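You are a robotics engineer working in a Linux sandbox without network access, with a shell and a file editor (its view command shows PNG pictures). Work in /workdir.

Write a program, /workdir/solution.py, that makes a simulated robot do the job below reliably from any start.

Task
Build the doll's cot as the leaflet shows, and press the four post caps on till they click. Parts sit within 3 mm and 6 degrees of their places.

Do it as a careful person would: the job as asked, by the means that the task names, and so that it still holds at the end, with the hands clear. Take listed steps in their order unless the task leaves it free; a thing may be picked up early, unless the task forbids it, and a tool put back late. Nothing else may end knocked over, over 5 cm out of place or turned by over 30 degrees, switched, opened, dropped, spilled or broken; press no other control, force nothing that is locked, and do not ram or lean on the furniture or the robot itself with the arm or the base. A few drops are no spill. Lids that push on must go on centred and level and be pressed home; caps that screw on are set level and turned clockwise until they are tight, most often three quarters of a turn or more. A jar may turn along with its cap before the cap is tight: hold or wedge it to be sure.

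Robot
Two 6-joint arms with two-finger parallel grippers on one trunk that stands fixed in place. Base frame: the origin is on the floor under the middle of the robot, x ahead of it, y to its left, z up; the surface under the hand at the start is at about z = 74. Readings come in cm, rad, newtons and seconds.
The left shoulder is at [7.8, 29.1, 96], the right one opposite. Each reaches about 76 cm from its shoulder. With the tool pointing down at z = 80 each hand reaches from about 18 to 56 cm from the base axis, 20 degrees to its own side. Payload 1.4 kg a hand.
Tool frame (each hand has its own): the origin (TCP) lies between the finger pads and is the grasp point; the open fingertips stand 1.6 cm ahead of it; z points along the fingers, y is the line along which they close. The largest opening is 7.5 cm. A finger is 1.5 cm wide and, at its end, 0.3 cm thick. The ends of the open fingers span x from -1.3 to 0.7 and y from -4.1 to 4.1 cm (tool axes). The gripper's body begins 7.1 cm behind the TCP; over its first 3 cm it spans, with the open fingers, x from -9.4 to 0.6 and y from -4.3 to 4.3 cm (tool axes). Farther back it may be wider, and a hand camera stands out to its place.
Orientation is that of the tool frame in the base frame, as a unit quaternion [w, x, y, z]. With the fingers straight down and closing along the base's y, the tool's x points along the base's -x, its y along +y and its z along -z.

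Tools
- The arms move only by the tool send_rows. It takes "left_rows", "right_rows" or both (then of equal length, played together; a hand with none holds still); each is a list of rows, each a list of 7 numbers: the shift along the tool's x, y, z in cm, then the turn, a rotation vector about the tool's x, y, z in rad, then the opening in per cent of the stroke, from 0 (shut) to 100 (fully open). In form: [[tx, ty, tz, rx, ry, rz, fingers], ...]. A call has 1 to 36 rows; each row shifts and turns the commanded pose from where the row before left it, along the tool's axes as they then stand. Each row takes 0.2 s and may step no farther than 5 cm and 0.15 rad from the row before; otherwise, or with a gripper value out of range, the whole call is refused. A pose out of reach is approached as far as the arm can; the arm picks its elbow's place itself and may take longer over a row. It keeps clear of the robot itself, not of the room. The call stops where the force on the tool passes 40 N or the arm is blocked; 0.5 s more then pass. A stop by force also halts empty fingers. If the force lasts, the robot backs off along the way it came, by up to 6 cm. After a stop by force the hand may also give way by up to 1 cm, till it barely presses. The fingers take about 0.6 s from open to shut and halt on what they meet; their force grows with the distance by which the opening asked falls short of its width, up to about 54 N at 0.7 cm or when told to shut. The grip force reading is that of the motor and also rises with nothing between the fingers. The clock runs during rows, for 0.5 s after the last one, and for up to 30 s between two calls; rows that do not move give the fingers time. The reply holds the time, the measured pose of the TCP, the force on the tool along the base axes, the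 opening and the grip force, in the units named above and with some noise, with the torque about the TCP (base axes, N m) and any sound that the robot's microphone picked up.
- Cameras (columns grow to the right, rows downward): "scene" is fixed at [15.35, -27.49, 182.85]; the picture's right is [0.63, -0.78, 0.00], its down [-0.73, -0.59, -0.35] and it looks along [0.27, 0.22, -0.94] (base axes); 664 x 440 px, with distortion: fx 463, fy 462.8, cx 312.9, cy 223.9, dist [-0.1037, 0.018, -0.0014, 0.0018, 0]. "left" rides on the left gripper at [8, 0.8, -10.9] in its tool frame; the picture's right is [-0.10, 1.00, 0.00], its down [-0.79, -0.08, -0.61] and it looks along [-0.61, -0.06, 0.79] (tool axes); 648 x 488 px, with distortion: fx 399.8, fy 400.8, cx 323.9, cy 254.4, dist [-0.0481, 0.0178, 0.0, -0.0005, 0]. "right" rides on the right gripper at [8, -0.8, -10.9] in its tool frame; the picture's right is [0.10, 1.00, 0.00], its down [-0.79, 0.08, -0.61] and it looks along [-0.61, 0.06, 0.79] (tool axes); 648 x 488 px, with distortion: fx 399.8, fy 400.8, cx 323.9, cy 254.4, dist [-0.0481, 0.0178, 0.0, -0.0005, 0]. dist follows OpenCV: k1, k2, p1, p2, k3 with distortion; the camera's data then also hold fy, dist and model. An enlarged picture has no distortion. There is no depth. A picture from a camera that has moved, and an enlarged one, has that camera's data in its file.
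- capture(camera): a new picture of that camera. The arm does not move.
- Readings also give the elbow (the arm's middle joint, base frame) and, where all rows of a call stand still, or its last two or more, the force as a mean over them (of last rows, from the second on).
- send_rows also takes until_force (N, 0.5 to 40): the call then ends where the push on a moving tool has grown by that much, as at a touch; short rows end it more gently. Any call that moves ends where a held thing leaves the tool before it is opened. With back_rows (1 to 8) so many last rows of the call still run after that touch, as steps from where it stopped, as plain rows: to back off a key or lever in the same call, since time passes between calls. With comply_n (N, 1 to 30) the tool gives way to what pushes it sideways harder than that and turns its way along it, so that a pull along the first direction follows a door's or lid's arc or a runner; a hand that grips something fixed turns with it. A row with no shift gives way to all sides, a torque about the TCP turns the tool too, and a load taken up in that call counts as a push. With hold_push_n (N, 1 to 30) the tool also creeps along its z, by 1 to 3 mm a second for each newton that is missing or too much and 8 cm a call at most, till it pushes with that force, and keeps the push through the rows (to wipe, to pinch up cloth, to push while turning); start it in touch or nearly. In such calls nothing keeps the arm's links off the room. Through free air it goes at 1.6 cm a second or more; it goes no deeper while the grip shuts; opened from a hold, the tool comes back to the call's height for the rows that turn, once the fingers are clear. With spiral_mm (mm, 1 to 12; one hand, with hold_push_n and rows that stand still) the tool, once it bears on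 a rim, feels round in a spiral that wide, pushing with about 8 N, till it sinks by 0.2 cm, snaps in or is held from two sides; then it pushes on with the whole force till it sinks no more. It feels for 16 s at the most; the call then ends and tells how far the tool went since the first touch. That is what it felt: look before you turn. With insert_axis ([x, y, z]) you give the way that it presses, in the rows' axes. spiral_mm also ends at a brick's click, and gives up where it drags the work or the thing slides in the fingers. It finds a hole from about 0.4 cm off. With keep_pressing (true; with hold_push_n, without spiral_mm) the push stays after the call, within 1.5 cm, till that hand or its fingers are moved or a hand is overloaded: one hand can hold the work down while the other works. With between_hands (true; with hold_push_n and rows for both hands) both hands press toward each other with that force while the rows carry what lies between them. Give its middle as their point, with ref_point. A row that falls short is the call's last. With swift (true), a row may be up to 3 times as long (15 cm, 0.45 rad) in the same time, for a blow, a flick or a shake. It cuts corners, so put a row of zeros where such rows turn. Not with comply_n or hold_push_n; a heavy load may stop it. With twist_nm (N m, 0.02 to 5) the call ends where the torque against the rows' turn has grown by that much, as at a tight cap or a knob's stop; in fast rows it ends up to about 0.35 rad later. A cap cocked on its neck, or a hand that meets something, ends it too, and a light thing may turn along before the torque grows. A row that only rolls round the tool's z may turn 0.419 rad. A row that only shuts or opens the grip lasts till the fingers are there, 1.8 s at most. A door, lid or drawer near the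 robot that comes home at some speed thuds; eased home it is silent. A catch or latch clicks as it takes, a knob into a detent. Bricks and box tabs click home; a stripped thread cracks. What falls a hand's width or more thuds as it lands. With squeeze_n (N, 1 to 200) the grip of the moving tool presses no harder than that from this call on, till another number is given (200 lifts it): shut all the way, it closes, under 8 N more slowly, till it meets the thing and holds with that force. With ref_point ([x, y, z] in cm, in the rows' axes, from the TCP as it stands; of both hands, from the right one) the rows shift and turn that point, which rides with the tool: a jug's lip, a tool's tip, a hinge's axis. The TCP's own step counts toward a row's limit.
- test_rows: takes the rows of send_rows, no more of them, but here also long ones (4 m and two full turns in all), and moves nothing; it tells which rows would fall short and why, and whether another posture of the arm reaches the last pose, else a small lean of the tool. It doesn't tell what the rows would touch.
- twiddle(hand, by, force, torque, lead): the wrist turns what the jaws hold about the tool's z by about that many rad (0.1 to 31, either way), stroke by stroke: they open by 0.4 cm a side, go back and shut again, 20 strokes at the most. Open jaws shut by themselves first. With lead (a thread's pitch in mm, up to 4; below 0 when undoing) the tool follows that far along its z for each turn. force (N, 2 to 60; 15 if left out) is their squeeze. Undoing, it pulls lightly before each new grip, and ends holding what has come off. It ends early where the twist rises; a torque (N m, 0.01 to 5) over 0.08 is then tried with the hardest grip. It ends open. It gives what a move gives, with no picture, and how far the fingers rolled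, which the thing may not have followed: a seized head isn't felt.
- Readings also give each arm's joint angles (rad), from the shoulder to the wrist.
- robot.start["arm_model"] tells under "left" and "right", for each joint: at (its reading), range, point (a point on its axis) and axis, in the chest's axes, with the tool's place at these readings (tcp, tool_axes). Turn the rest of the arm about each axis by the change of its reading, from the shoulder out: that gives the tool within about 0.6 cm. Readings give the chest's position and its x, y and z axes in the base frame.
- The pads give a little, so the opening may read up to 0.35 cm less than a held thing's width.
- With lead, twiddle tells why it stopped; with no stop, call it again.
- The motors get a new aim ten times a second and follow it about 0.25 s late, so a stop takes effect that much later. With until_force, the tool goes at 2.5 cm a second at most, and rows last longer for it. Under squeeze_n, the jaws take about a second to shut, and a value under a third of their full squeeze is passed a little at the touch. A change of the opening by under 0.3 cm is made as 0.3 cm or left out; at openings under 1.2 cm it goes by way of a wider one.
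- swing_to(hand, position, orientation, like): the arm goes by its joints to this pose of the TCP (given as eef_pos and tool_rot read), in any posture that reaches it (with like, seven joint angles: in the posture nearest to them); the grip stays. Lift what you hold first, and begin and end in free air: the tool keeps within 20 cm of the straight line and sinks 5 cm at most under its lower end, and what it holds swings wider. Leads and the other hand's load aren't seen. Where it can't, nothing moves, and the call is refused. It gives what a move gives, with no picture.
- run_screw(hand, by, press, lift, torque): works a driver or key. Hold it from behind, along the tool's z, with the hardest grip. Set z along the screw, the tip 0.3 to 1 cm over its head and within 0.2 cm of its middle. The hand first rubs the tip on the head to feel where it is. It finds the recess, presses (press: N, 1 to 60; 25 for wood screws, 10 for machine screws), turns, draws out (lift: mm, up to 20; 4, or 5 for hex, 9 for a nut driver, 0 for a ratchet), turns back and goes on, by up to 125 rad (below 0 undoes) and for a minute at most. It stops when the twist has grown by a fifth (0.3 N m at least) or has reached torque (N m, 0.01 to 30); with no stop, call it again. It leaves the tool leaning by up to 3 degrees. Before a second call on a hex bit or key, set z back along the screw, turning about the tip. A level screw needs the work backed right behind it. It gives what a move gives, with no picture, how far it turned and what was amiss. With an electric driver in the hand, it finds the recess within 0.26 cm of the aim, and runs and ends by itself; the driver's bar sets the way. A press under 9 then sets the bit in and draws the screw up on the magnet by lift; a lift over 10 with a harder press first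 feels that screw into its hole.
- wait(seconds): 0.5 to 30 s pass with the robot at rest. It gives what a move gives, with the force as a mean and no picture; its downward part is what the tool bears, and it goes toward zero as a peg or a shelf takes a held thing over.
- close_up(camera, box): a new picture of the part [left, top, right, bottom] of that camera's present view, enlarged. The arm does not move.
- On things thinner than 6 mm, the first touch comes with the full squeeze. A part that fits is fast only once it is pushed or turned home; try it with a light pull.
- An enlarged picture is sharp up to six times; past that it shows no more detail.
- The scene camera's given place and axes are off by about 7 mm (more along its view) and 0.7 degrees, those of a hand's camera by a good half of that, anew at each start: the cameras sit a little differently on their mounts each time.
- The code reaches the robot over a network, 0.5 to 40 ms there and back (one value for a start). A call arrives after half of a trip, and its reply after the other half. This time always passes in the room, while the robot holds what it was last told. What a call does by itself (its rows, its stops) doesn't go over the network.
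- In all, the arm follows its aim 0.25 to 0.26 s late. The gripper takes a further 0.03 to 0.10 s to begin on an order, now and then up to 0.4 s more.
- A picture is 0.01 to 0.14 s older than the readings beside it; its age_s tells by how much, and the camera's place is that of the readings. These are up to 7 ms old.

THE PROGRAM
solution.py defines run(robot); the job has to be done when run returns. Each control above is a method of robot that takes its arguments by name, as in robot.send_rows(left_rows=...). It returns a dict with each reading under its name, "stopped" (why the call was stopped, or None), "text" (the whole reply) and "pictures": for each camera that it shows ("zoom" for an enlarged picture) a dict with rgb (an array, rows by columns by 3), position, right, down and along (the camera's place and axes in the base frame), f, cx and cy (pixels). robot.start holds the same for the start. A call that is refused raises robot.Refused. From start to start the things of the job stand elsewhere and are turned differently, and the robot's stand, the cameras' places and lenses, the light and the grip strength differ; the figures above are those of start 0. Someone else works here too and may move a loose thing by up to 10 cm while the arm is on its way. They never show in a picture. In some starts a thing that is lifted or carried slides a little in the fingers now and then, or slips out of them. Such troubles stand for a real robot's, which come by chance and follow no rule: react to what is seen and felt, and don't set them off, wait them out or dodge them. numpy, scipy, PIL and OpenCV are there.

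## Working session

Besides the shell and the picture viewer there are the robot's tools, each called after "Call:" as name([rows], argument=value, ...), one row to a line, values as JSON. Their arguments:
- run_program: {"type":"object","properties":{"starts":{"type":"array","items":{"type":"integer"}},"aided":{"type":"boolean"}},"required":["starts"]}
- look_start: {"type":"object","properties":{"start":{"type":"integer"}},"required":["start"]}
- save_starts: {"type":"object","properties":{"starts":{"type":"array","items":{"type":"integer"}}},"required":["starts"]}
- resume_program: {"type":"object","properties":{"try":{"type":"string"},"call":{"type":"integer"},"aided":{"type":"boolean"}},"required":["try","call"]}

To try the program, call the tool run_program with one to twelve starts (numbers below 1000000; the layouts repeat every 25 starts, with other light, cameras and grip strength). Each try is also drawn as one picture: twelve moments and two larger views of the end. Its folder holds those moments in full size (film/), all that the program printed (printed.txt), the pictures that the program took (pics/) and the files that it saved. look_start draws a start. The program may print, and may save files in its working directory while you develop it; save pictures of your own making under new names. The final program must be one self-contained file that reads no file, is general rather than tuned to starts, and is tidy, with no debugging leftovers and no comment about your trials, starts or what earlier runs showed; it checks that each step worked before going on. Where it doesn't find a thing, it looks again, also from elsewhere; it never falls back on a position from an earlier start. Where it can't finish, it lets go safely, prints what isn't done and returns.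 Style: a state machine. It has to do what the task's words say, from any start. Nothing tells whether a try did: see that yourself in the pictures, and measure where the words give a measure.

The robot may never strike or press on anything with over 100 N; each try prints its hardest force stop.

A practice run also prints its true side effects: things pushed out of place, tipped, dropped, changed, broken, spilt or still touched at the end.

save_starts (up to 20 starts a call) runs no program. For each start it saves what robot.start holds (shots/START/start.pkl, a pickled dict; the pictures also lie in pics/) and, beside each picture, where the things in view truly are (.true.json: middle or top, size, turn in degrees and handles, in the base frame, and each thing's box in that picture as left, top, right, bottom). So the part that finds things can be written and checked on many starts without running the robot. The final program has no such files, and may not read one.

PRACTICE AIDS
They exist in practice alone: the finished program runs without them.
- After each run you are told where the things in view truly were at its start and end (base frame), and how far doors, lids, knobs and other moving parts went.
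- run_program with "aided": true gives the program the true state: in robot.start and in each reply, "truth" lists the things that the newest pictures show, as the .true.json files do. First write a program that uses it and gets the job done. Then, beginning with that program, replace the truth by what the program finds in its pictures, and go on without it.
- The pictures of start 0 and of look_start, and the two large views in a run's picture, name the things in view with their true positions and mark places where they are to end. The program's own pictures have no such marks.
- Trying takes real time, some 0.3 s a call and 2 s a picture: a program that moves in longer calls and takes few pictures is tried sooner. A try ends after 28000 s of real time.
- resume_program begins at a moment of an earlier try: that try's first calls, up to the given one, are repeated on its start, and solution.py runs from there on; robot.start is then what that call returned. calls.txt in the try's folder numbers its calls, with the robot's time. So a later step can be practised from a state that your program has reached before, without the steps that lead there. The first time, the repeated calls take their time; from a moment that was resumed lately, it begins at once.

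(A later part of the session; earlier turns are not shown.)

```bash
cd /workdir && cat src/d_pic.py src/e_calib.py
```

```text
# ---------------------------------------------------------------- pictures


def ramp(value, zero, one):
    return np.clip((value - zero) / (one - zero), 0, 1)


def chroma(rgb):
    """Warmth (red over blue), greenness and brightness, all logarithmic."""
    r, g, b = np.moveaxis(np.log(np.maximum(rgb, 0) + 6), -1, 0)
    return r - b, g - (r + b) / 2, (r + g + b) / 3


class Picture:
    """A picture with its lens."""

    def __init__(self, data, grey=None):
        self.rgb = np.asarray(data["rgb"], np.float32)
        self.height, self.width = self.rgb.shape[:2]
        self.f = np.array([data["f"], data.get("fy", data["f"])], float)
        self.centre = np.array([data["cx"], data["cy"]], float)
        self.dist = np.asarray(data.get("dist", np.zeros(5)), float)
        self.grey = self.find_grey() if grey is None else grey
        self.masks = {}

    def find_grey(self):
        """The colour cast, taken from the many grey things in view."""
        warm, green, bright = chroma(cv2.resize(self.rgb, None, fx=0.2, fy=0.2, interpolation=cv2.INTER_AREA))
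        grey = np.array([-0.08, 0.02])
        for width in (0.3, 0.15, 0.12):
            near = (abs(warm - grey[0]) < width) & (abs(green - grey[1]) < 0.08) & (bright < 5.4)
            if near.any():
                grey = np.array([np.median(warm[near]), np.median(green[near])])
        return grey

    def bend(self, xy):
        k1, k2, p1, p2, k3 = self.dist
        x, y = xy[..., 0], xy[..., 1]
        r2 = np.minimum(x * x + y * y, 2.0)
        k = 1 + r2 * (k1 + r2 * (k2 + r2 * k3))
        return np.stack([x * k + 2 * p1 * x * y + p2 * (r2 + 2 * x * x),
                         y * k + 2 * p2 * x * y + p1 * (r2 + 2 * y * y)], -1)

    def project(self, points):
        return self.bend(points[..., :2] / np.maximum(points[..., 2:], 0.5)) * self.f + self.centre

    def rays(self, pixels):
        bent = (np.asarray(pixels, float) - self.centre) / self.f
        xy = bent.copy()
        for _ in range(6):
            xy += bent - self.bend(xy)
        return unit(np.concatenate([xy, np.ones_like(xy[..., :1])], -1))

    def inside(self, pixels, margin=0.0):
        return ((pixels >= margin) & (pixels <= [self.width - 1 - margin, self.height - 1 - margin])).all(-1)

    def sample(self, pixels):
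        at = np.asarray(pixels, np.float32)
        return cv2.remap(self.rgb, at[..., 0], at[..., 1], cv2.INTER_CUBIC, borderMode=cv2.BORDER_REPLICATE)

    def likeness(self, material, rgb):
        """Grows by about one from the surroundings to the material."""
        warm, green, bright = chroma(rgb)
        warm, green = warm - self.grey[0], green - self.grey[1]
        if material == WOOD:
            return ramp(warm, 0.12, 0.45) * ramp(green, -0.1, -0.02)
        if material == BROWN:
            return ramp(warm, 0.1, 0.35) * ramp(green, -0.2, -0.12)
        if material == BLUE:
            return ramp(warm, -0.1, -0.27)
        if material == YELLOW:
            return ramp(warm, 0.2, 0.5) * ramp(green - 0.15 * warm, 0.03, 0.09)
        if material == PINK:
            return ramp(green, -0.06, -0.16)
        if material == GREEN:
            return ramp(green - 0.3 * np.maximum(warm, 0), 0.05, 0.14)
        tint = np.minimum(np.hypot(np.maximum(abs(warm) - 0.1, 0), 2 * np.maximum(abs(green) - 0.03, 0)), 0.5)
        if material == WHITE:
            return 1.6 * bright - 2.5 * tint
        if material == METAL:
            return -1.6 * bright - 2.0 * tint
        return -1.2 * bright

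    def mask(self, material, shrink):
        """The likeness of each pixel of a picture that is so many times smaller."""
        if (material, shrink) not in self.masks:
            small = cv2.resize(self.rgb, None, fx=1 / shrink, fy=1 / shrink, interpolation=cv2.INTER_AREA)
            self.masks[material, shrink] = cv2.GaussianBlur(self.likeness(material, small).astype(np.float32), (0, 0), 0.8)
        return self.masks[material, shrink]

    def cover(self, scene, shrink):
        """Which pixels of a picture that is so many times smaller the scene's bodies cover."""
        covered = np.zeros((self.height // shrink, self.width // shrink), np.uint8)
        for body, T in scene:
            for solid in body.solids:
                corners = apply(T, solid.corners)
                if (corners[:, 2] > 1).sum() > 2:
                    pixels = np.clip(self.project(corners[corners[:, 2] > 1]), -3000, 3000) / shrink
                    cv2.fillConvexPoly(covered, cv2.convexHull(pixels.astype(np.int32)), 1)
        return cv2.dilate(covered, np.ones((3, 3), np.uint8)) > 0


class Outline:
    """Points on the visible edges of one body of a scene, and where the picture shows them.

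    They lie on its silhouette and its creases. The `faint` ones have the same material on both sides.
    """

    def __init__(self, picture, scene, index, most=700):
        body, T = scene[index]
        self.picture, self.index = picture, index
        points, normals = apply(T, body.samples[:, :3]), body.samples[:, 6:].reshape(-1, 2, 3) @ T[:3, :3].T
        facing = (np.einsum("nij,nj->ni", normals, points) < 0).sum(1)
        creases = body.creases & (facing == 2)
        pixels = picture.project(points)
        keep = np.flatnonzero(((facing == 1) | creases) & (points[:, 2] > 2) & picture.inside(pixels, 4))
        if len(keep) > 3 * most:
            keep = keep[np.linspace(0, len(keep) - 1, 3 * most).astype(int)]
        points, pixels, creases = points[keep], pixels[keep], creases[keep]
        along = unit(picture.project(points + 0.02 * body.samples[keep, 3:6] @ T[:3, :3].T) - pixels)
        across = along[:, ::-1] * [1, -1]
        across *= np.where(((picture.project(points + 0.02 * normals[keep].sum(1)) - pixels) * across).sum(1) < 0, -1, 1)[:, None]
        probes = np.vstack([pixels + d * across for d in (-0.3, -2.0 - 2.0 * creases[:, None], 1.0, 3.0 + creases[:, None])])
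        depth, material = (v.reshape(4, -1) for v in cast(scene, picture.rays(probes)))
        own = body.materials[keep]
        seen = (depth[0] > np.linalg.norm(points, axis=1) - 0.9) & (material[:2] == own).all(0)
        alike, behind = material[2:] == own, depth[2:].min(0) - np.minimum(depth[0], 1e3)
        seen &= (behind > -0.9) & np.where(creases, alike.all(0), ~alike.any(0) | (behind > 1.5))
        self.points, self.materials, self.faint = body.samples[keep[seen], :3], own[seen], alike.any(0)[seen]
        self.blur = np.hypot(0.9, 0.025 * picture.f[0] / points[seen, 2])
        self.pixels, self.across = pixels[seen], across[seen]
        self.found, self.coloured, self.targets = np.zeros(seen.sum(), bool), np.zeros(seen.sum(), bool), self.pixels

    def search(self, reach):
        """Looks across each point, up to reach pixels, for where its material ends, else for any sharp edge."""
        if not len(self.points):
            return self
        step, half = 0.5, int(2 * reach) + 9
        offsets = np.arange(-half, half + 1) * step
        at = self.pixels[:, None] + offsets[:, None] * self.across[:, None]
        aside = self.across[:, None, ::-1] * [1, -1]
        rgb = sum(self.picture.sample(at + k * aside) for k in (-1, 0, 1)) / 3
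        like = np.zeros(rgb.shape[:2])
        for material in np.unique(self.materials):
            like[self.materials == material] = self.picture.likeness(material, rgb[self.materials == material])
        like, logs = (ndimage.gaussian_filter1d(v, 1.0, axis=1) for v in (like, np.log(np.maximum(rgb, 0) + 20)))
        drop = (like[:, 6:-12] - like[:, 12:-6]) * ~self.faint[:, None]
        sharp = np.linalg.norm(1.5 * (logs[:, 6:-12] - logs[:, 12:-6]) - 0.5 * (logs[:, :-18] - logs[:, 18:]), axis=2)
        usable = self.picture.inside(at[:, 9:-9], 2)
        strength = (np.tanh(drop) + 0.4 * np.tanh(sharp / 0.2)) * usable * np.exp(-0.5 * (offsets[9:-9] / (reach + 1)) ** 2)
        rows, best = np.arange(len(at)), strength.argmax(1)
        self.coloured = (usable & (drop > 0.3))[rows, best]
        self.found = self.coloured | (usable & (sharp > 0.09) & (drop > -0.3))[rows, best]
        window = rgb[rows[:, None], best[:, None] + np.arange(2, 17)]
        contrast = unit(window[:, 1:4].mean(1) - window[:, -4:-1].mean(1))
        slope = np.maximum(-np.diff(np.einsum("nkc,nc->nk", window, contrast), axis=1), 0)
        places, middle = np.arange(-6.5, 7) * step, np.zeros(len(best))
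        for _ in range(3):
            weight = slope ** 2 * np.exp(-0.5 * ((places - middle[:, None]) / 1.3) ** 2) + 1e-9
            middle = weight @ places / weight.sum(1)
        self.targets = self.pixels + (offsets[best + 9] + middle)[:, None] * self.across
        return self

    def misses(self, T):
        """How far the found edges lie from the body's outline at this pose; one is what blur and rounded edges explain."""
        return ((self.picture.project(apply(T, self.points)) - self.targets) * self.across).sum(1) / self.blur


def joined(outlines, name):
    return np.concatenate([getattr(outline, name) for outline in outlines])


class Fit:
    """Moves the first bodies of `scene_of(x)` till their outlines lie on the picture's edges.

    x is drawn to zero with the spreads `sigma`; `reaches` are the search widths in turn. `share` is the part of
    the outlines that the picture confirms, `colour` the part that has the right colour too, and `support` the
    share for the way of moving that is confirmed least.
    """

    def __init__(self, picture, scene_of, sigma, reaches=(12, 6, 3, 2), tracked=1, start=None):
        sigma = np.asarray(sigma, float)
        self.x = np.zeros(len(sigma)) if start is None else start
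        held = np.diag(sigma ** -2.0)
        for reach in reaches:
            scene = scene_of(self.x)
            self.outlines = [Outline(picture, scene, i).search(reach) for i in range(tracked)]
            found, coloured, faint = (joined(self.outlines, name) for name in ("found", "coloured", "faint"))
            trust, miss = np.where(coloured, 0.25, 0.1 * found), self.misses(scene)
            slope = np.array([self.misses(scene_of(self.x + 1e-4 * e)) - miss for e in np.diag(sigma)]).T / (1e-4 * sigma)
            for scale in (reach / 2, reach / 4, max(reach / 6, 0.5)):
                weight = trust / (1 + (miss / scale) ** 2) ** 2 / max(scale, 1.0) ** 2
                self.info = slope.T @ (slope * weight[:, None]) + held
                self.x = self.x - np.linalg.solve(self.info, slope.T @ (weight * miss) + held @ self.x)
                miss = self.misses(scene_of(self.x))
        self.scene = scene_of(self.x)
        hit = found & (abs(miss) < 1.2)
        due = hit | ~faint
        self.count, self.hits, self.share = due.sum(), hit.sum(), hit.sum() / max(due.sum(), 1)
        self.colour = (hit & coloured).sum() / max((~faint).sum(), 1)
        self.support = linalg.eigh(slope[hit].T @ slope[hit] + held, slope[due].T @ slope[due] + held, eigvals_only=True)[0]

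    def misses(self, scene):
        return np.concatenate([o.misses(scene[o.index][1]) for o in self.outlines])

    def good(self, count, share=0.5, support=0.2):
        return self.count >= count and self.share >= share and self.colour >= 0.75 * share and self.support >= support


def slide(picture, scene, reach=60, rolls=(0.0,), shrink=2, tracked=1):
    """The turn before the camera that best lays the first bodies' outlines on their colours, and its score."""
    outlines = [Outline(picture, scene, i, most=200) for i in range(tracked)]
    pixels, across, materials, faint = (joined(outlines, name) for name in ("pixels", "across", "materials", "faint"))
    used = np.flatnonzero((materials != HOLE) & ~faint)
    if len(used) < 10:
        return np.eye(4), 0.0
    used = used[np.linspace(0, len(used) - 1, min(len(used), 500 // shrink)).astype(int)]
    pixels, across, materials = pixels[used], across[used], materials[used]
    r = max(int(reach / shrink), 1)
    pad = r + 80 // shrink
    masks = {material: np.pad(picture.mask(material, shrink), pad, mode="edge") for material in set(materials)}
    middle, best = pixels.mean(0), (-np.inf,)

    def patch(material, at):
        return masks[material][at[1] - r:at[1] + r + 1, at[0] - r:at[0] + r + 1]

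    for roll in rolls:
        R = turn(z=roll)[:2, :2]
        turned = middle + (pixels - middle) @ R.T
        inner, outer = (((turned + 0.5 + d * shrink * across @ R.T) // shrink).astype(int) + pad for d in (-1.4, 1.4))
        score = sum(np.minimum(patch(m, i) - patch(m, o), 1) for m, i, o in zip(materials, inner, outer)) / len(used)
        v, u = np.unravel_index(score.argmax(), score.shape)
        if score[v, u] > best[0]:
            best = (float(score[v, u]), roll, middle + shrink * np.array([u - r, v - r]))
    score, roll, reached = best
    was, now = picture.rays(middle), picture.rays(reached)
    return turn(*(now * roll)) @ turn(*np.cross(was, now)), score


# ---------------------------------------------------------------- calibration

OFFSETS, SAGS, PLAYS, MOUNTING = slice(0, 6), slice(6, 9), slice(9, 15), slice(15, 21)
BASE, SKEW, STRETCH = slice(21, 24), slice(24, 27), 27
PLAY_SPREAD = np.array([0.0025, 0.0013, 0.0013, 0.0015, 0.0015, 0.0015])
ARM_SPREAD = np.r_[0.012, 0.01, 0.012, 0.06, 0.04, 0.05, [0.005] * 3, PLAY_SPREAD, 0.25, 0.25, 0.45, [0.005] * 3,
                   1.3, 0.5, 0.4, [0.25] * 3, 0.2]


class Calibration:
    """A Kalman filter for how the hands and their cameras truly lie, where the frame stands and how a part is held.

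    Each arm has joint offsets, sag under its weight, play that lasts till a joint moves, its camera's seat,
    a shift of its base, a shift that turns with the shoulder, and a change of the tool's length.
    """

    ARMS, FRAME, HELD = {"left": slice(0, 28), "right": slice(28, 56)}, slice(56, 59), slice(59, 65)

    def __init__(self):
        self.x, self.P = np.zeros(65), np.diag(np.r_[ARM_SPREAD, ARM_SPREAD, np.ones(9)] ** 2)
        self.posture, self.gripped = {hand: np.zeros(6) for hand in SIDE}, np.eye(4)
        for hand in SIDE:
            own = self.x[self.ARMS[hand]]
            own[SAGS], own[SKEW], own[STRETCH] = 0.007, (-0.35, 0.2 * SIDE[hand], 0), -0.25

    @staticmethod
    def joint_errors(own, q):
        slopes = np.cumsum(q[..., 1:4], -1) - [0, FOREARM_KINK, 0]
        levers = np.cumsum((np.sin(slopes) * [UPPER_ARM, FOREARM, 15.0])[..., ::-1], -1)[..., ::-1] / 30
        errors = np.zeros_like(q) + own[OFFSETS] + own[PLAYS]
        errors[..., 1:4] += own[SAGS] * levers
        return errors

    @staticmethod
    def shifts(own, hand, q, T):
        return own[BASE] + hinge(2, SIDE[hand] * q[..., 0])[..., :3, :3] @ own[SKEW] + own[STRETCH] * T[..., :3, 2]

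    def tool(self, hand, q, x=None):
        """The tool's true pose for readings, or for a stack of them."""
        own = (self.x if x is None else x)[self.ARMS[hand]]
        T = forward(hand, q + self.joint_errors(own, q))
        return moved(T, self.shifts(own, hand, q, T))

    def solve(self, hand, T):
        """The readings at which the tool truly has a pose, or each of a stack of poses."""
        own = self.x[self.ARMS[hand]]
        q = inverse(hand, moved(T, -self.shifts(own, hand, inverse(hand, T), T)))
        return q - self.joint_errors(own, q - own[OFFSETS])

    def mount(self, hand, x=None):
        return MOUNT[hand] @ from_vec((self.x if x is None else x)[self.ARMS[hand]][MOUNTING])

    def camera(self, hand, q, x=None):
        return self.tool(hand, q, x) @ self.mount(hand, x)

    def frame(self, x=None):
        at_x, at_y, yaw = (self.x if x is None else x)[self.FRAME]
        return flat(at_x, at_y, TABLE, yaw)

    def held(self, x=None):
        """The held part's pose in its tool's axes."""
        return from_vec((self.x if x is None else x)[self.HELD]) @ self.gripped

    def doubt(self, states, spread):
        self.P[states, states] += np.diag(spread) ** 2

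    def restart(self, states, values, spread):
        """Forgets what was known about some states."""
        self.x[states] = values
        self.P[states, :] = self.P[:, states] = 0
        self.doubt(states, spread)

    def put_frame(self, T, spread):
        self.restart(self.FRAME, (T[0, 3], T[1, 3], yaw_of(T)), spread)

    def put_held(self, place, spread):
        self.gripped = place
        self.restart(self.HELD, 0, spread)

    def renew_play(self, hand, q):
        kept = np.ones(len(self.x))
        plays = np.arange(len(self.x))[self.ARMS[hand]][PLAYS]
        kept[plays] = np.exp(-abs(q - self.posture[hand]) / 0.006)
        self.x, self.P = self.x * kept, self.P * np.outer(kept, kept)
        self.P[plays, plays] += (1 - kept[plays] ** 2) * PLAY_SPREAD ** 2
        self.posture[hand] = q

    def slope(self, seen_at, x):
        """How the pose `seen_at(x)` changes with the state, in its own axes."""
        back = inv(seen_at(x))
        changes = [back @ seen_at(x + 1e-5 * e) for e in np.eye(len(x))]
        return np.array([(*D[:3, 3], D[2, 1], D[0, 2], D[1, 0]) for D in changes]).T / 1e-5

    def fit(self, picture, seen_at, scene_at, floor, reaches, first=None, tracked=1):
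        """Fits a pose before the camera that the state predicts, as freely as the state's doubt allows.

        `floor` is what no picture can tell: a shift, a turn, and a share of the distance from the camera.
        """
        expected, H = seen_at(self.x), self.slope(seen_at, self.x)
        farther = floor[2] * np.r_[inv(expected)[:3, 3], 0, 0, 0]
        floor = np.diag(np.repeat(floor[:2], 3) ** 2) + np.outer(farther, farther)
        root = np.linalg.cholesky(H @ self.P @ H.T + floor)
        start = None if first is None else np.linalg.solve(root, to_vec(inv(expected) @ first))
        fit = Fit(picture, lambda u: scene_at(expected @ from_vec(root @ u)), np.ones(6), reaches, tracked, start)
        fit.pose, fit.seen_at, fit.floor = expected @ from_vec(root @ fit.x), seen_at, floor
        fit.doubt = root @ np.linalg.inv(fit.info) @ root.T
        return fit

    def learn(self, fit):
        x = self.x
        for _ in range(2):
            H = self.slope(fit.seen_at, x)
            S = H @ self.P @ H.T + fit.floor
            gain = self.P @ H.T @ np.linalg.inv(S)
            x = self.x + gain @ (to_vec(inv(fit.seen_at(x)) @ fit.pose) + H @ (x - self.x))
        self.x, self.P = x, self.P - gain @ (S - fit.doubt) @ gain.T
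        self.P = (self.P + self.P.T) / 2

    def learn_touch(self, gap_at, spread):
        """Learns that a gap, which `gap_at(x)` works out from the state, is closed."""
        gap = gap_at(self.x)
        H = np.array([gap_at(self.x + 1e-5 * e) - gap for e in np.eye(len(self.x))]) / 1e-5
        gain = self.P @ H / (H @ self.P @ H + spread ** 2)
        self.x, self.P = self.x - gain * gap, self.P - np.outer(gain, H @ self.P)
```

```bash
cd /workdir && cat src/f_arm.py src/g_sight.py
```

```text
# ---------------------------------------------------------------- moving an arm

STIFFNESS = np.array([6500.0, 7100.0, 7400.0, 1500.0, 1500.0, 1200.0])  # N cm for each rad that a joint trails
FRICTION = np.radians([0.25, 0.6, 0.5, 0.35, 0.4, 0.4])  # how far a moving joint trails, as a first guess
RELUCTANCE = np.array([12.0, 3.0, 3.0, 0.5, 0.5, 0.3])  # small corrections are left to the wrist, which has less play
NO_FORCE = np.zeros(3), np.zeros(3)


class Trouble(Exception):
    """A step did not work as it should."""


class Link:
    """The robot, its newest readings and the sounds that it has picked up."""

    def __init__(self, robot):
        self.robot, self.readings, self.heard = robot, robot.start, ""

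    def call(self, control, **arguments):
        try:
            self.readings = getattr(self.robot, control)(**arguments)
        except self.robot.Refused as refusal:
            raise Trouble(f"{control} was refused: {refusal}") from None
        self.heard += str(self.readings.get("heard") or "")
        return self.readings


def eased(length):
    """Shares of a way, one for each row, that start and end gently and never step by more than 1 / length."""
    rows = max(math.ceil(length * math.pi / 2), math.ceil(3 * math.sqrt(length)), 1)
    return (1 - np.cos(np.arange(1, rows + 1) * math.pi / rows)) / 2


class Arm:
    """One soft arm. `q` and `aim` are joint angles as read and as commanded; poses are true ones.

    `effort` is a force, and the point of the tool where it acts, that the arm keeps up while it moves.
    """

    def __init__(self, link, calibration, hand):
        self.link, self.calibration, self.hand = link, calibration, hand
        self.aim, self.friction, self.grip, self.effort = self.q, FRICTION.copy(), 100.0, NO_FORCE
        self.ways = np.zeros(6)  # how each joint last moved, as long as it is still pulled that way

    def reading(self, name):
        return self.link.readings[f"{self.hand}_{name}"]

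    @property
    def q(self):
        w, x, y, z = self.reading("tool_rot")
        return inverse(self.hand, pose(Rotation.from_quat([x, y, z, w]).as_matrix(), self.reading("eef_pos")))

    @property
    def pose(self):
        return self.pose_at(self.q)

    @property
    def opening(self):
        return self.reading("opening")

    def limbs(self):
        """The hand and the forearm, as things to keep clear of."""
        elbow, wrist = chain(self.hand, self.q)[0][2:4]
        along = unit(wrist - elbow)
        side = unit(np.cross((0, 0, 1), along))
        return [Thing(HAND, self.pose), Thing(FOREARM_TUBE, pose(np.c_[side, np.cross(along, side), along], elbow))]

    def pose_at(self, q):
        return self.calibration.tool(self.hand, q)

    def solve(self, T):
        return self.calibration.solve(self.hand, T)

    def strain(self, q, force, point):
        """How far the aim has to lie beyond the joints for a point of the tool to exert a force."""
        return jacobian(self.hand, q, apply(forward(self.hand, q), point))[:3].T @ force / STIFFNESS

    @property
    def lead(self):
        return self.aim - self.q - self.strain(self.q, *self.effort)

    def send(self, aims, still=0):
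        """Commands these joint angles in turn, then stands still for some rows."""
        rows, last = [], forward(self.hand, self.aim)
        for T in forward(self.hand, np.clip(np.reshape(aims, (-1, 6)), JOINT_LOW, JOINT_HIGH)):
            step = to_vec(inv(last) @ T)
            count = max(1, math.ceil(max(norm(step[:3]) / 4.5, norm(step[3:]) / 0.14)))
            stops = [between(last, T, i / count) for i in range(count + 1)]
            rows += [[*map(float, to_vec(inv(a) @ b)), self.grip] for a, b in zip(stops, stops[1:])]
            last = T
        rows += [[0.0] * 6 + [self.grip]] * still
        was = self.q
        for first in range(0, len(rows), 36):
            reply = self.link.call("send_rows", **{f"{self.hand}_rows": rows[first:first + 36]})
            if reply["stopped"] or "out of reach" in reply["text"]:
                self.find_aim()
                raise Trouble(f"the {self.hand} arm {reply['stopped'] or 'fell short'}")
        aim, went = inverse(self.hand, last), self.q - was
        self.ways = np.where(abs(aim - self.aim) < 1e-4, self.ways, np.sign(went) * (abs(went) > 6e-4) * (went * (aim - self.q) > 0))
        self.aim = aim

    def find_aim(self):
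        """After a stop the commanded pose is unknown: commands the pose where the tool is."""
        self.aim, self.ways = self.q, np.zeros(6)
        self.link.call("swing_to", hand=self.hand, position=self.reading("eef_pos"), orientation=self.reading("tool_rot"),
                       like=self.reading("joint angles"))

    def follow(self, path, still=0, free=True):
        """Runs through these joint angles; each joint is led by as much as its friction makes it trail."""
        aims, lead, last, run = [], np.clip(self.lead, -self.friction, self.friction), self.q, np.zeros(6)
        for q in path:
            run = np.where((q - last) * run >= 0, run, 0) + q - last
            lead = np.where(abs(run) > 0.001, np.sign(run) * self.friction, lead)
            aims.append(q + lead + self.strain(q, *self.effort))
            last = q
        self.send(aims, still)
        if free and self.effort is NO_FORCE:
            trailed = np.clip(self.lead * np.sign(run), 0, 0.02)
            self.friction += 0.35 * (trailed - self.friction) * (abs(run) > 0.008)

    def swing(self, postures, speed=3.0):
        """Goes by the joints through these postures, at most `speed` cm a row."""
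        path, last = [], self.q
        for q in postures:
            step = to_vec(inv(forward(self.hand, last)) @ forward(self.hand, q))
            length = max(norm(step[:3]), 28 * norm(step[3:]), 28 * abs(q - last).max()) / speed
            path += [last + share * (q - last) for share in eased(length)]
            last = q
        self.follow(path, still=1)

    def glide(self, goal, speed=1.5, still=1, free=True):
        """Takes the tool along a straight line."""
        start = self.pose
        step = to_vec(inv(start) @ goal)
        shares = eased(max(norm(step[:3]), 20 * norm(step[3:])) / speed)
        self.follow(self.solve(np.array([between(start, goal, share) for share in shares])), still, free)

    def miss(self, goal, point, lever):
        """How far a point of the tool is from its place at the goal, and the turn that is left times a lever."""
        now = self.pose
        return np.r_[apply(goal, point) - apply(now, point), lever * rotvec(goal @ inv(now))]

    def creep(self, goal, point, lever):
        """One small step to a pose. A joint that turns back first has its friction to cross."""
        J = jacobian(self.hand, self.q, apply(self.pose, point)) * np.repeat([1, lever], 3)[:, None]
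        step = np.linalg.solve(J.T @ J + np.diag(RELUCTANCE ** 2), J.T @ self.miss(goal, point, lever))
        way = np.sign(step) * (abs(step) * np.linalg.norm(J, axis=0) > 0.02)
        slack = np.maximum(self.friction - self.lead * way, 0) * (way != self.ways)
        self.send([self.aim + abs(way) * step + 0.8 * way * slack], still=1)

    def settle(self, goal, point=(0, 0, 0), lever=6.0, within=0.1, tries=4):
        for _ in range(tries):
            if norm(self.miss(goal, point, lever)) < within:
                break
            self.creep(goal, point, lever)

    def press(self, force, point, rows=3):
        """Adds a force, exerted at a point of the tool, to what the arm does now."""
        extra = self.strain(self.q, force, point)
        self.send([self.aim + extra * (i + 1) / rows for i in range(rows)], still=2)

    def relax(self):
        """Takes the push off what the tool touches, so that it stays put when it comes free."""
        self.effort = NO_FORCE
        self.send([(self.aim + self.q) / 2, self.q], still=1)

    def set_opening(self, opening):
        self.grip = float(np.clip(100 * opening / FULL_OPENING, 0, 100))
        self.send([], still=2)


# ---------------------------------------------------------------- finding things

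# How freely things are fitted: shifts in cm and turns in rad, in the room's axes or, in a hand, the tool's.
ON_TABLE = np.array([1.0, 1.0, 0.25, 0.006, 0.006, 0.1])
IN_PLACE = np.array([0.05, 0.05, 0.4, 0.03, 0.03, 0.01])
IN_HAND = np.array([0.12, 0.06, 0.12, 0.012, 0.01, 0.012])
SLID = np.array([0.6, 0.06, 0.6, 0.012, 0.12, 0.012])
FRAME_MOVED, FRAME_NUDGED = np.array([3.0, 3.0, 0.2]), np.array([0.1, 0.1, 0.008])
FRAME_FLOOR, FINGER_FLOOR = (0.02, 0.001, 0.0), (0.03, 0.01, 0.002)
HELD_FLOOR, WATCHED_FLOOR = (0.02, 0.003, 0.0), (0.03, 0.004, 0.1)


def nudged(T, x):
    """The pose shifted along, and turned about, the room's axes."""
    return shift(*(T[:3, 3] + x[:3])) @ turn(*x[3:]) @ pose(T[:3, :3])


class View:
    """A picture from a hand's camera, with the readings of that moment."""

    def __init__(self, calibration, hand, q, opening, picture):
        self.calibration, self.hand, self.q, self.opening, self.picture = calibration, hand, q, opening, picture

    @property
    def camera(self):
        return self.calibration.camera(self.hand, self.q)

    def fingers(self):
        return hand_scene(self.calibration.mount(self.hand), self.opening)

    def scene(self, things):
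        back = inv(self.camera)
        return [(thing.kind.body, back @ thing.pose) for thing in things] + self.fingers()

    def ground(self, rays, height):
        """Where rays of the camera meet a level plane, and how far off that is."""
        camera = self.camera
        rays = rays @ camera[:3, :3].T
        distance = (height - camera[2, 3]) / np.minimum(rays[..., 2], -0.05)
        return camera[:3, 3] + rays * distance[..., None], distance


class Sight:
    """The kit's things and where the pictures show them. A thing whose root has no place is not found yet."""

    def __init__(self, link, calibration):
        self.link, self.calibration, self.greys = link, calibration, {hand: [] for hand in SIDE}
        self.frame, self.leaflet, stand, rack = Thing(FRAME), Thing(LEAFLET), Thing(STAND), Thing(RACK)
        self.kit = [self.frame, self.leaflet, *(Thing(kind) for kind in [RAIL] * 2 + [SLAT] * 3 + [CAP] * 4), stand, rack]
        self.kit += [Thing(SPINDLE, place, stand) for place in STAND_PLACES]
        self.kit += [Thing(kind, place, rack) for kind, place in RACK_PLACES.items()]

    def known(self, but=()):
        return [thing for thing in self.kit if thing.root.place is not None and thing not in but]

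    def missing(self):
        return [thing for thing in self.kit if thing.place is None]

    def group(self, root):
        return [root] + [thing for thing in self.kit if thing.parent is root]

    def look(self, arm):
        greys = self.greys[arm.hand]
        picture = Picture(self.link.robot.capture(camera=arm.hand)["pictures"][arm.hand])
        if len(greys) < 7:
            greys.append(picture.grey)
        picture.grey = np.median(greys, axis=0)
        return View(self.calibration, arm.hand, arm.q, arm.opening, picture)

    # ---- the camera's seat on the hand

    def learn_mount(self, views):
        """Finds the open fingers in the mean of some views, where all else is blurred."""
        hand, calibration, picture = views[0].hand, self.calibration, copy.copy(views[0].picture)
        picture.rgb, picture.masks = np.mean([view.picture.rgb for view in views], axis=0), {}
        for view in views:
            view.picture.grey = picture.grey = views[-1].picture.grey
        tool = inv(calibration.mount(hand))

        def scene_at(T):
            return hand_scene(inv(T), views[0].opening)

        scene = scene_at(tool)
        outlines = [Outline(picture, scene, i) for i in range(2)]
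        points = np.vstack([apply(scene[o.index][1], o.points) for o in outlines])[::2]
        across = np.vstack([o.across for o in outlines])[::2].astype(np.float32)
        shifts = np.array(list(itertools.product(*[np.arange(-0.8, 0.81, 0.06)] * 2, np.arange(-1.05, 1.1, 0.15))))
        pixels, dark = picture.project(points + shifts[:, None]).astype(np.float32), picture.mask(METAL, 1)
        inner, outer = (cv2.remap(dark, pixels + d * across, None, cv2.INTER_LINEAR) for d in (-2, 2))
        first = shift(*shifts[np.tanh(2 * (inner - outer)).mean(1).argmax()]) @ tool
        fit = calibration.fit(picture, lambda x: inv(calibration.mount(hand, x)), scene_at, FINGER_FLOOR, (5, 3, 2), first, 2)
        if not fit.good(100, 0.4, 0.1):
            raise Trouble(f"the {hand} camera does not show its fingers")
        calibration.learn(fit)

    # ---- the frame

    def fit_frame(self, view, first):
        calibration, others = self.calibration, self.known(but=[self.frame])
        rails = [thing for thing in others if thing.kind is RAIL and thing.parent is self.frame]
        others = rails + [thing for thing in others if thing not in rails]
        held = view.scene([thing for thing in others if isinstance(thing.parent, Arm)])
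        around = [(thing.kind.body, inv(self.frame.pose) @ thing.pose) for thing in others if not isinstance(thing.parent, Arm)]
        return calibration.fit(view.picture, lambda x: inv(calibration.camera(view.hand, view.q, x)) @ calibration.frame(x),
                               lambda T: [(FRAME.body, T)] + [(body, T @ place) for body, place in around] + held,
                               FRAME_FLOOR, (10, 6, 3, 2), first, 1 + len(rails))

    def frame_guesses(self, view, wide):
        """Poses of the frame before the camera, the likeliest first, and whether the frame would have moved."""
        if self.frame.place is not None:
            yield None, False
            scene = view.scene([self.frame] + self.known(but=[self.frame]))
            first = slide(view.picture, scene, rolls=np.linspace(-0.08, 0.08, 5))[0] @ scene[0][1]
            yield first, False
            yield first, True
        if wide:
            for T in self.guesses(view, self.frame):
                scene = [(FRAME.body, inv(view.camera) @ T)] + view.fingers()
                yield slide(view.picture, scene, 20, np.linspace(-0.1, 0.1, 7))[0] @ scene[0][1], True

    def sight_frame(self, view, wide=False):
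        """Finds the frame in a view and learns from it. Returns the fit, or None."""
        calibration, was = self.calibration, self.frame.place
        calibration.renew_play(view.hand, view.q)
        before = calibration.x.copy(), calibration.P.copy()
        for first, anew in self.frame_guesses(view, wide):
            if anew:
                T = view.camera @ first
                if was is not None and abs(wrap(yaw_of(T) - yaw_of(was))) > math.pi / 2:
                    first, T = first @ turn(z=math.pi), T @ turn(z=math.pi)
                calibration.put_frame(T, FRAME_MOVED)
                self.frame.place = calibration.frame()
            fit = self.fit_frame(view, first)
            if fit.good(200 if anew else 50, 0.55 if anew else 0.5 + 10 / (fit.count + 1)) and norm(fit.x) < 6:
                calibration.learn(fit)
                self.frame.place = calibration.frame()
                return fit
            (calibration.x, calibration.P), self.frame.place = (v.copy() for v in before), was
        return None

    # ---- loose things

    def seeds(self, view, root):
        """Places on the table where a view shows the thing's colour and nothing known accounts for it."""
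        kind, picture = root.kind, view.picture
        if kind is LEAFLET:
            return [self.frame.pose[:2, 3] + [behind, 0] for behind in (16, 26, 36)], 10.0
        free = ~picture.cover(view.scene(self.known(but=self.group(root))), 4)
        v, u = np.nonzero((picture.mask(kind.material, 4)[:free.shape[0], :free.shape[1]] > 0.6) & free)
        level = TABLE + min(kind.height / 2, 5)
        points, distance = view.ground(picture.rays(4 * np.c_[u, v] + 1.5), level)
        area = (4 / picture.f[0]) ** 2 * distance ** 3 / (view.camera[2, 3] - level)
        cell, seeds = max(3.0, 0.6 * kind.half.max()), []
        cells = np.floor(points[:, :2] / cell)
        for one in np.unique(cells[(distance < 85) & (points[:, 0] > 8)], axis=0):
            inside = (cells == one).all(1)
            if area[inside].sum() > min(0.5 * kind.half.prod(), 0.12 * cell ** 2):
                seeds.append((area[inside].sum(), points[inside, :2].mean(0)))
        return [seed for _, seed in sorted(seeds, key=lambda s: -s[0])[:24]], cell

    def guesses(self, view, root):
        """Poses at which the thing's outline lies on its colours, best first."""
        members = [(thing.kind.body, np.eye(4) if thing is root else thing.place) for thing in self.group(root)]
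        members, back, fingers = members[:1] if root is self.frame else members, inv(view.camera), view.fingers()
        kind, middle = root.kind, np.array([0, 0, min(root.kind.height / 2, 5)])
        period = 2 * math.pi if kind is RACK else kind.symmetry
        yaws = np.linspace(-0.3, 0.3, 9) if kind is LEAFLET else np.arange(0, period + 0.01, min(1.7 / kind.half.max(), 0.3))

        def slid(T, reach):
            was = apply(back @ T, middle)
            M, score = slide(view.picture, [(body, back @ T @ place) for body, place in members] + fingers,
                             view.picture.f[0] * reach / norm(was), shrink=4, tracked=len(members))
            return score, flat(*view.ground(unit(apply(M, was)), TABLE + middle[2])[0][:2], TABLE, yaw_of(T))

        seeds, reach = self.seeds(view, root)
        found = []
        for seed in seeds:
            T = max((slid(flat(*seed, TABLE, yaw), reach) for yaw in yaws), key=lambda guess: guess[0])[1]
            found.append(max((slid(T @ turn(z=d), 2.0) for d in (-0.08, -0.04, 0, 0.04, 0.08)), key=lambda guess: guess[0]))
        return [T for score, T in sorted(found, key=lambda guess: -guess[0])[:4] if score > 0.2]

    def fit_loose(self, view, root, reaches=(10, 6, 3, 2)):
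        """Fits a thing on the table, with all that stands in it."""
        group, back, start = self.group(root), inv(view.camera), root.pose
        members = [(thing.kind.body, inv(start) @ thing.pose) for thing in group]
        start, rest = flat(*start[:2, 3], TABLE, yaw_of(start)), view.scene(self.known(but=group))

        def scene_of(x):
            T = back @ nudged(start, x)
            return [(body, T @ place) for body, place in members] + rest

        fit = Fit(view.picture, scene_of, ON_TABLE, reaches, len(members))
        fit.pose = nudged(start, fit.x)
        return fit

    def agreement(self, views, root):
        """The share of the thing's outline that all the views confirm."""
        group = self.group(root)
        scenes = [(view.picture, view.scene(group + self.known(but=group))) for view in views]
        outlines = [Outline(picture, scene, i, most=100).search(3) for picture, scene in scenes for i in range(len(group))]
        return joined(outlines, "coloured").sum() / ((~joined(outlines, "faint")).sum() + 10)

    def overlaps(self, root):
        waist = skin_balls(root.kind, np.eye(4)) * [1, 1, 0, 0] + [0, 0, min(root.kind.height / 2, 1.2), 0]
        return root.kind is not LEAFLET and clearance(root.pose, waist, self.known(but=self.group(root)))[0] < -0.35

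    def find(self, root, views):
        """Searches the views for a thing that has no place."""
        for view in views:
            for T in self.guesses(view, root):
                root.place = T
                fit = self.fit_loose(view, root)
                root.place = fit.pose
                if fit.good(30, 0.35 if root.kind is LEAFLET else 0.6) and not self.overlaps(root) and self.agreement(views, root) > 0.45:
                    return fit
            root.place = None
        return None

    def sight_loose(self, view, root):
        """Finds a thing on the table anew, where it was or elsewhere in the view."""
        was, group = root.place, self.group(root)
        scene = view.scene(group + self.known(but=group))
        for reach in (0, 50):
            if reach:
                middle = apply(slide(view.picture, scene, reach, tracked=len(group))[0] @ scene[0][1], (0, 0, root.kind.height / 2))
                root.place = flat(*view.ground(unit(middle), TABLE + root.kind.height / 2)[0][:2], TABLE, yaw_of(was))
            fit = self.fit_loose(view, root, (16, 10, 6, 3, 2))
            if fit.good(30, 0.6, 0.3):
                root.place = fit.pose
                return fit
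        root.place = None
        return self.find(root, [view])

    def nearest_first(self, views, point):
        """The views that have a point well inside their picture."""
        seen = [(apply(inv(view.camera), point), view) for view in views]
        return [view for at, view in sorted(seen, key=lambda s: norm(s[0])) if at[2] > 5 and view.picture.inside(view.picture.project(at), 25)]

    def take_stock(self, views):
        """Finds what has no place yet, and places the rest anew. Tells whether the frame is among them."""
        if self.frame.place is None:
            views = sorted(views, key=lambda view: -view.picture.mask(WOOD, 4).sum())
            first = next((view for view in views if self.sight_frame(view, wide=True)), None)
            if first is None:
                return False
            for view in sorted(views, key=lambda view: view.hand != first.hand):
                if view is not first:
                    self.sight_frame(view)
        for root in self.kit[1:]:
            if root.parent is None and (root.place is not None or self.find(root, views)):
                for view in self.nearest_first(views, apply(root.pose, (0, 0, root.kind.height / 2)))[:4]:
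                    fit = self.fit_loose(view, root)
                    if fit.good(30, 0.6, 0.4):
                        root.place = fit.pose
                        break
        return True

    # ---- parts in a hand or in the frame

    def fit_placed(self, view, part):
        start, back, rest = part.pose, inv(view.camera), view.scene(self.known(but=[part]))
        return Fit(view.picture, lambda x: [(part.kind.body, back @ nudged(start, x))] + rest, IN_PLACE, (8, 4, 2))

    def sight_held(self, view, part):
        """Finds how a part lies between the fingers of either hand, also after it has slid. Returns the fit, or None."""
        calibration, arm, rest = self.calibration, part.parent, view.scene(self.known(but=[part]))
        calibration.renew_play(arm.hand, arm.q)
        before, floor = calibration.P, HELD_FLOOR if view.hand == arm.hand else WATCHED_FLOOR

        def seen_at(x):
            return inv(calibration.camera(view.hand, view.q, x)) @ calibration.tool(arm.hand, arm.q, x) @ calibration.held(x)

        def fitted(spread, reaches):
            calibration.P = before.copy()
            calibration.doubt(calibration.HELD, spread)
            return calibration.fit(view.picture, seen_at, lambda T: [(part.kind.body, T)] + rest, floor, reaches), calibration.P

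        fit, doubted = fitted(IN_HAND / 5, (8, 4, 2))
        if not fit.good(25, 0.75, 0.4) or norm(fit.x) > 3:
            for reaches in ((12, 6, 3, 2), (30, 18, 10, 6, 3, 2)):
                slid = fitted(SLID, reaches)
                if slid[0].hits > 1.18 * fit.hits + 3 * (norm(slid[0].x) - norm(fit.x)):
                    fit, doubted = slid
        if not fit.good(25, 0.5, 0.0):
            calibration.P = before
            return None
        calibration.P = doubted
        calibration.learn(fit)
        part.place = calibration.held()
        return fit
```

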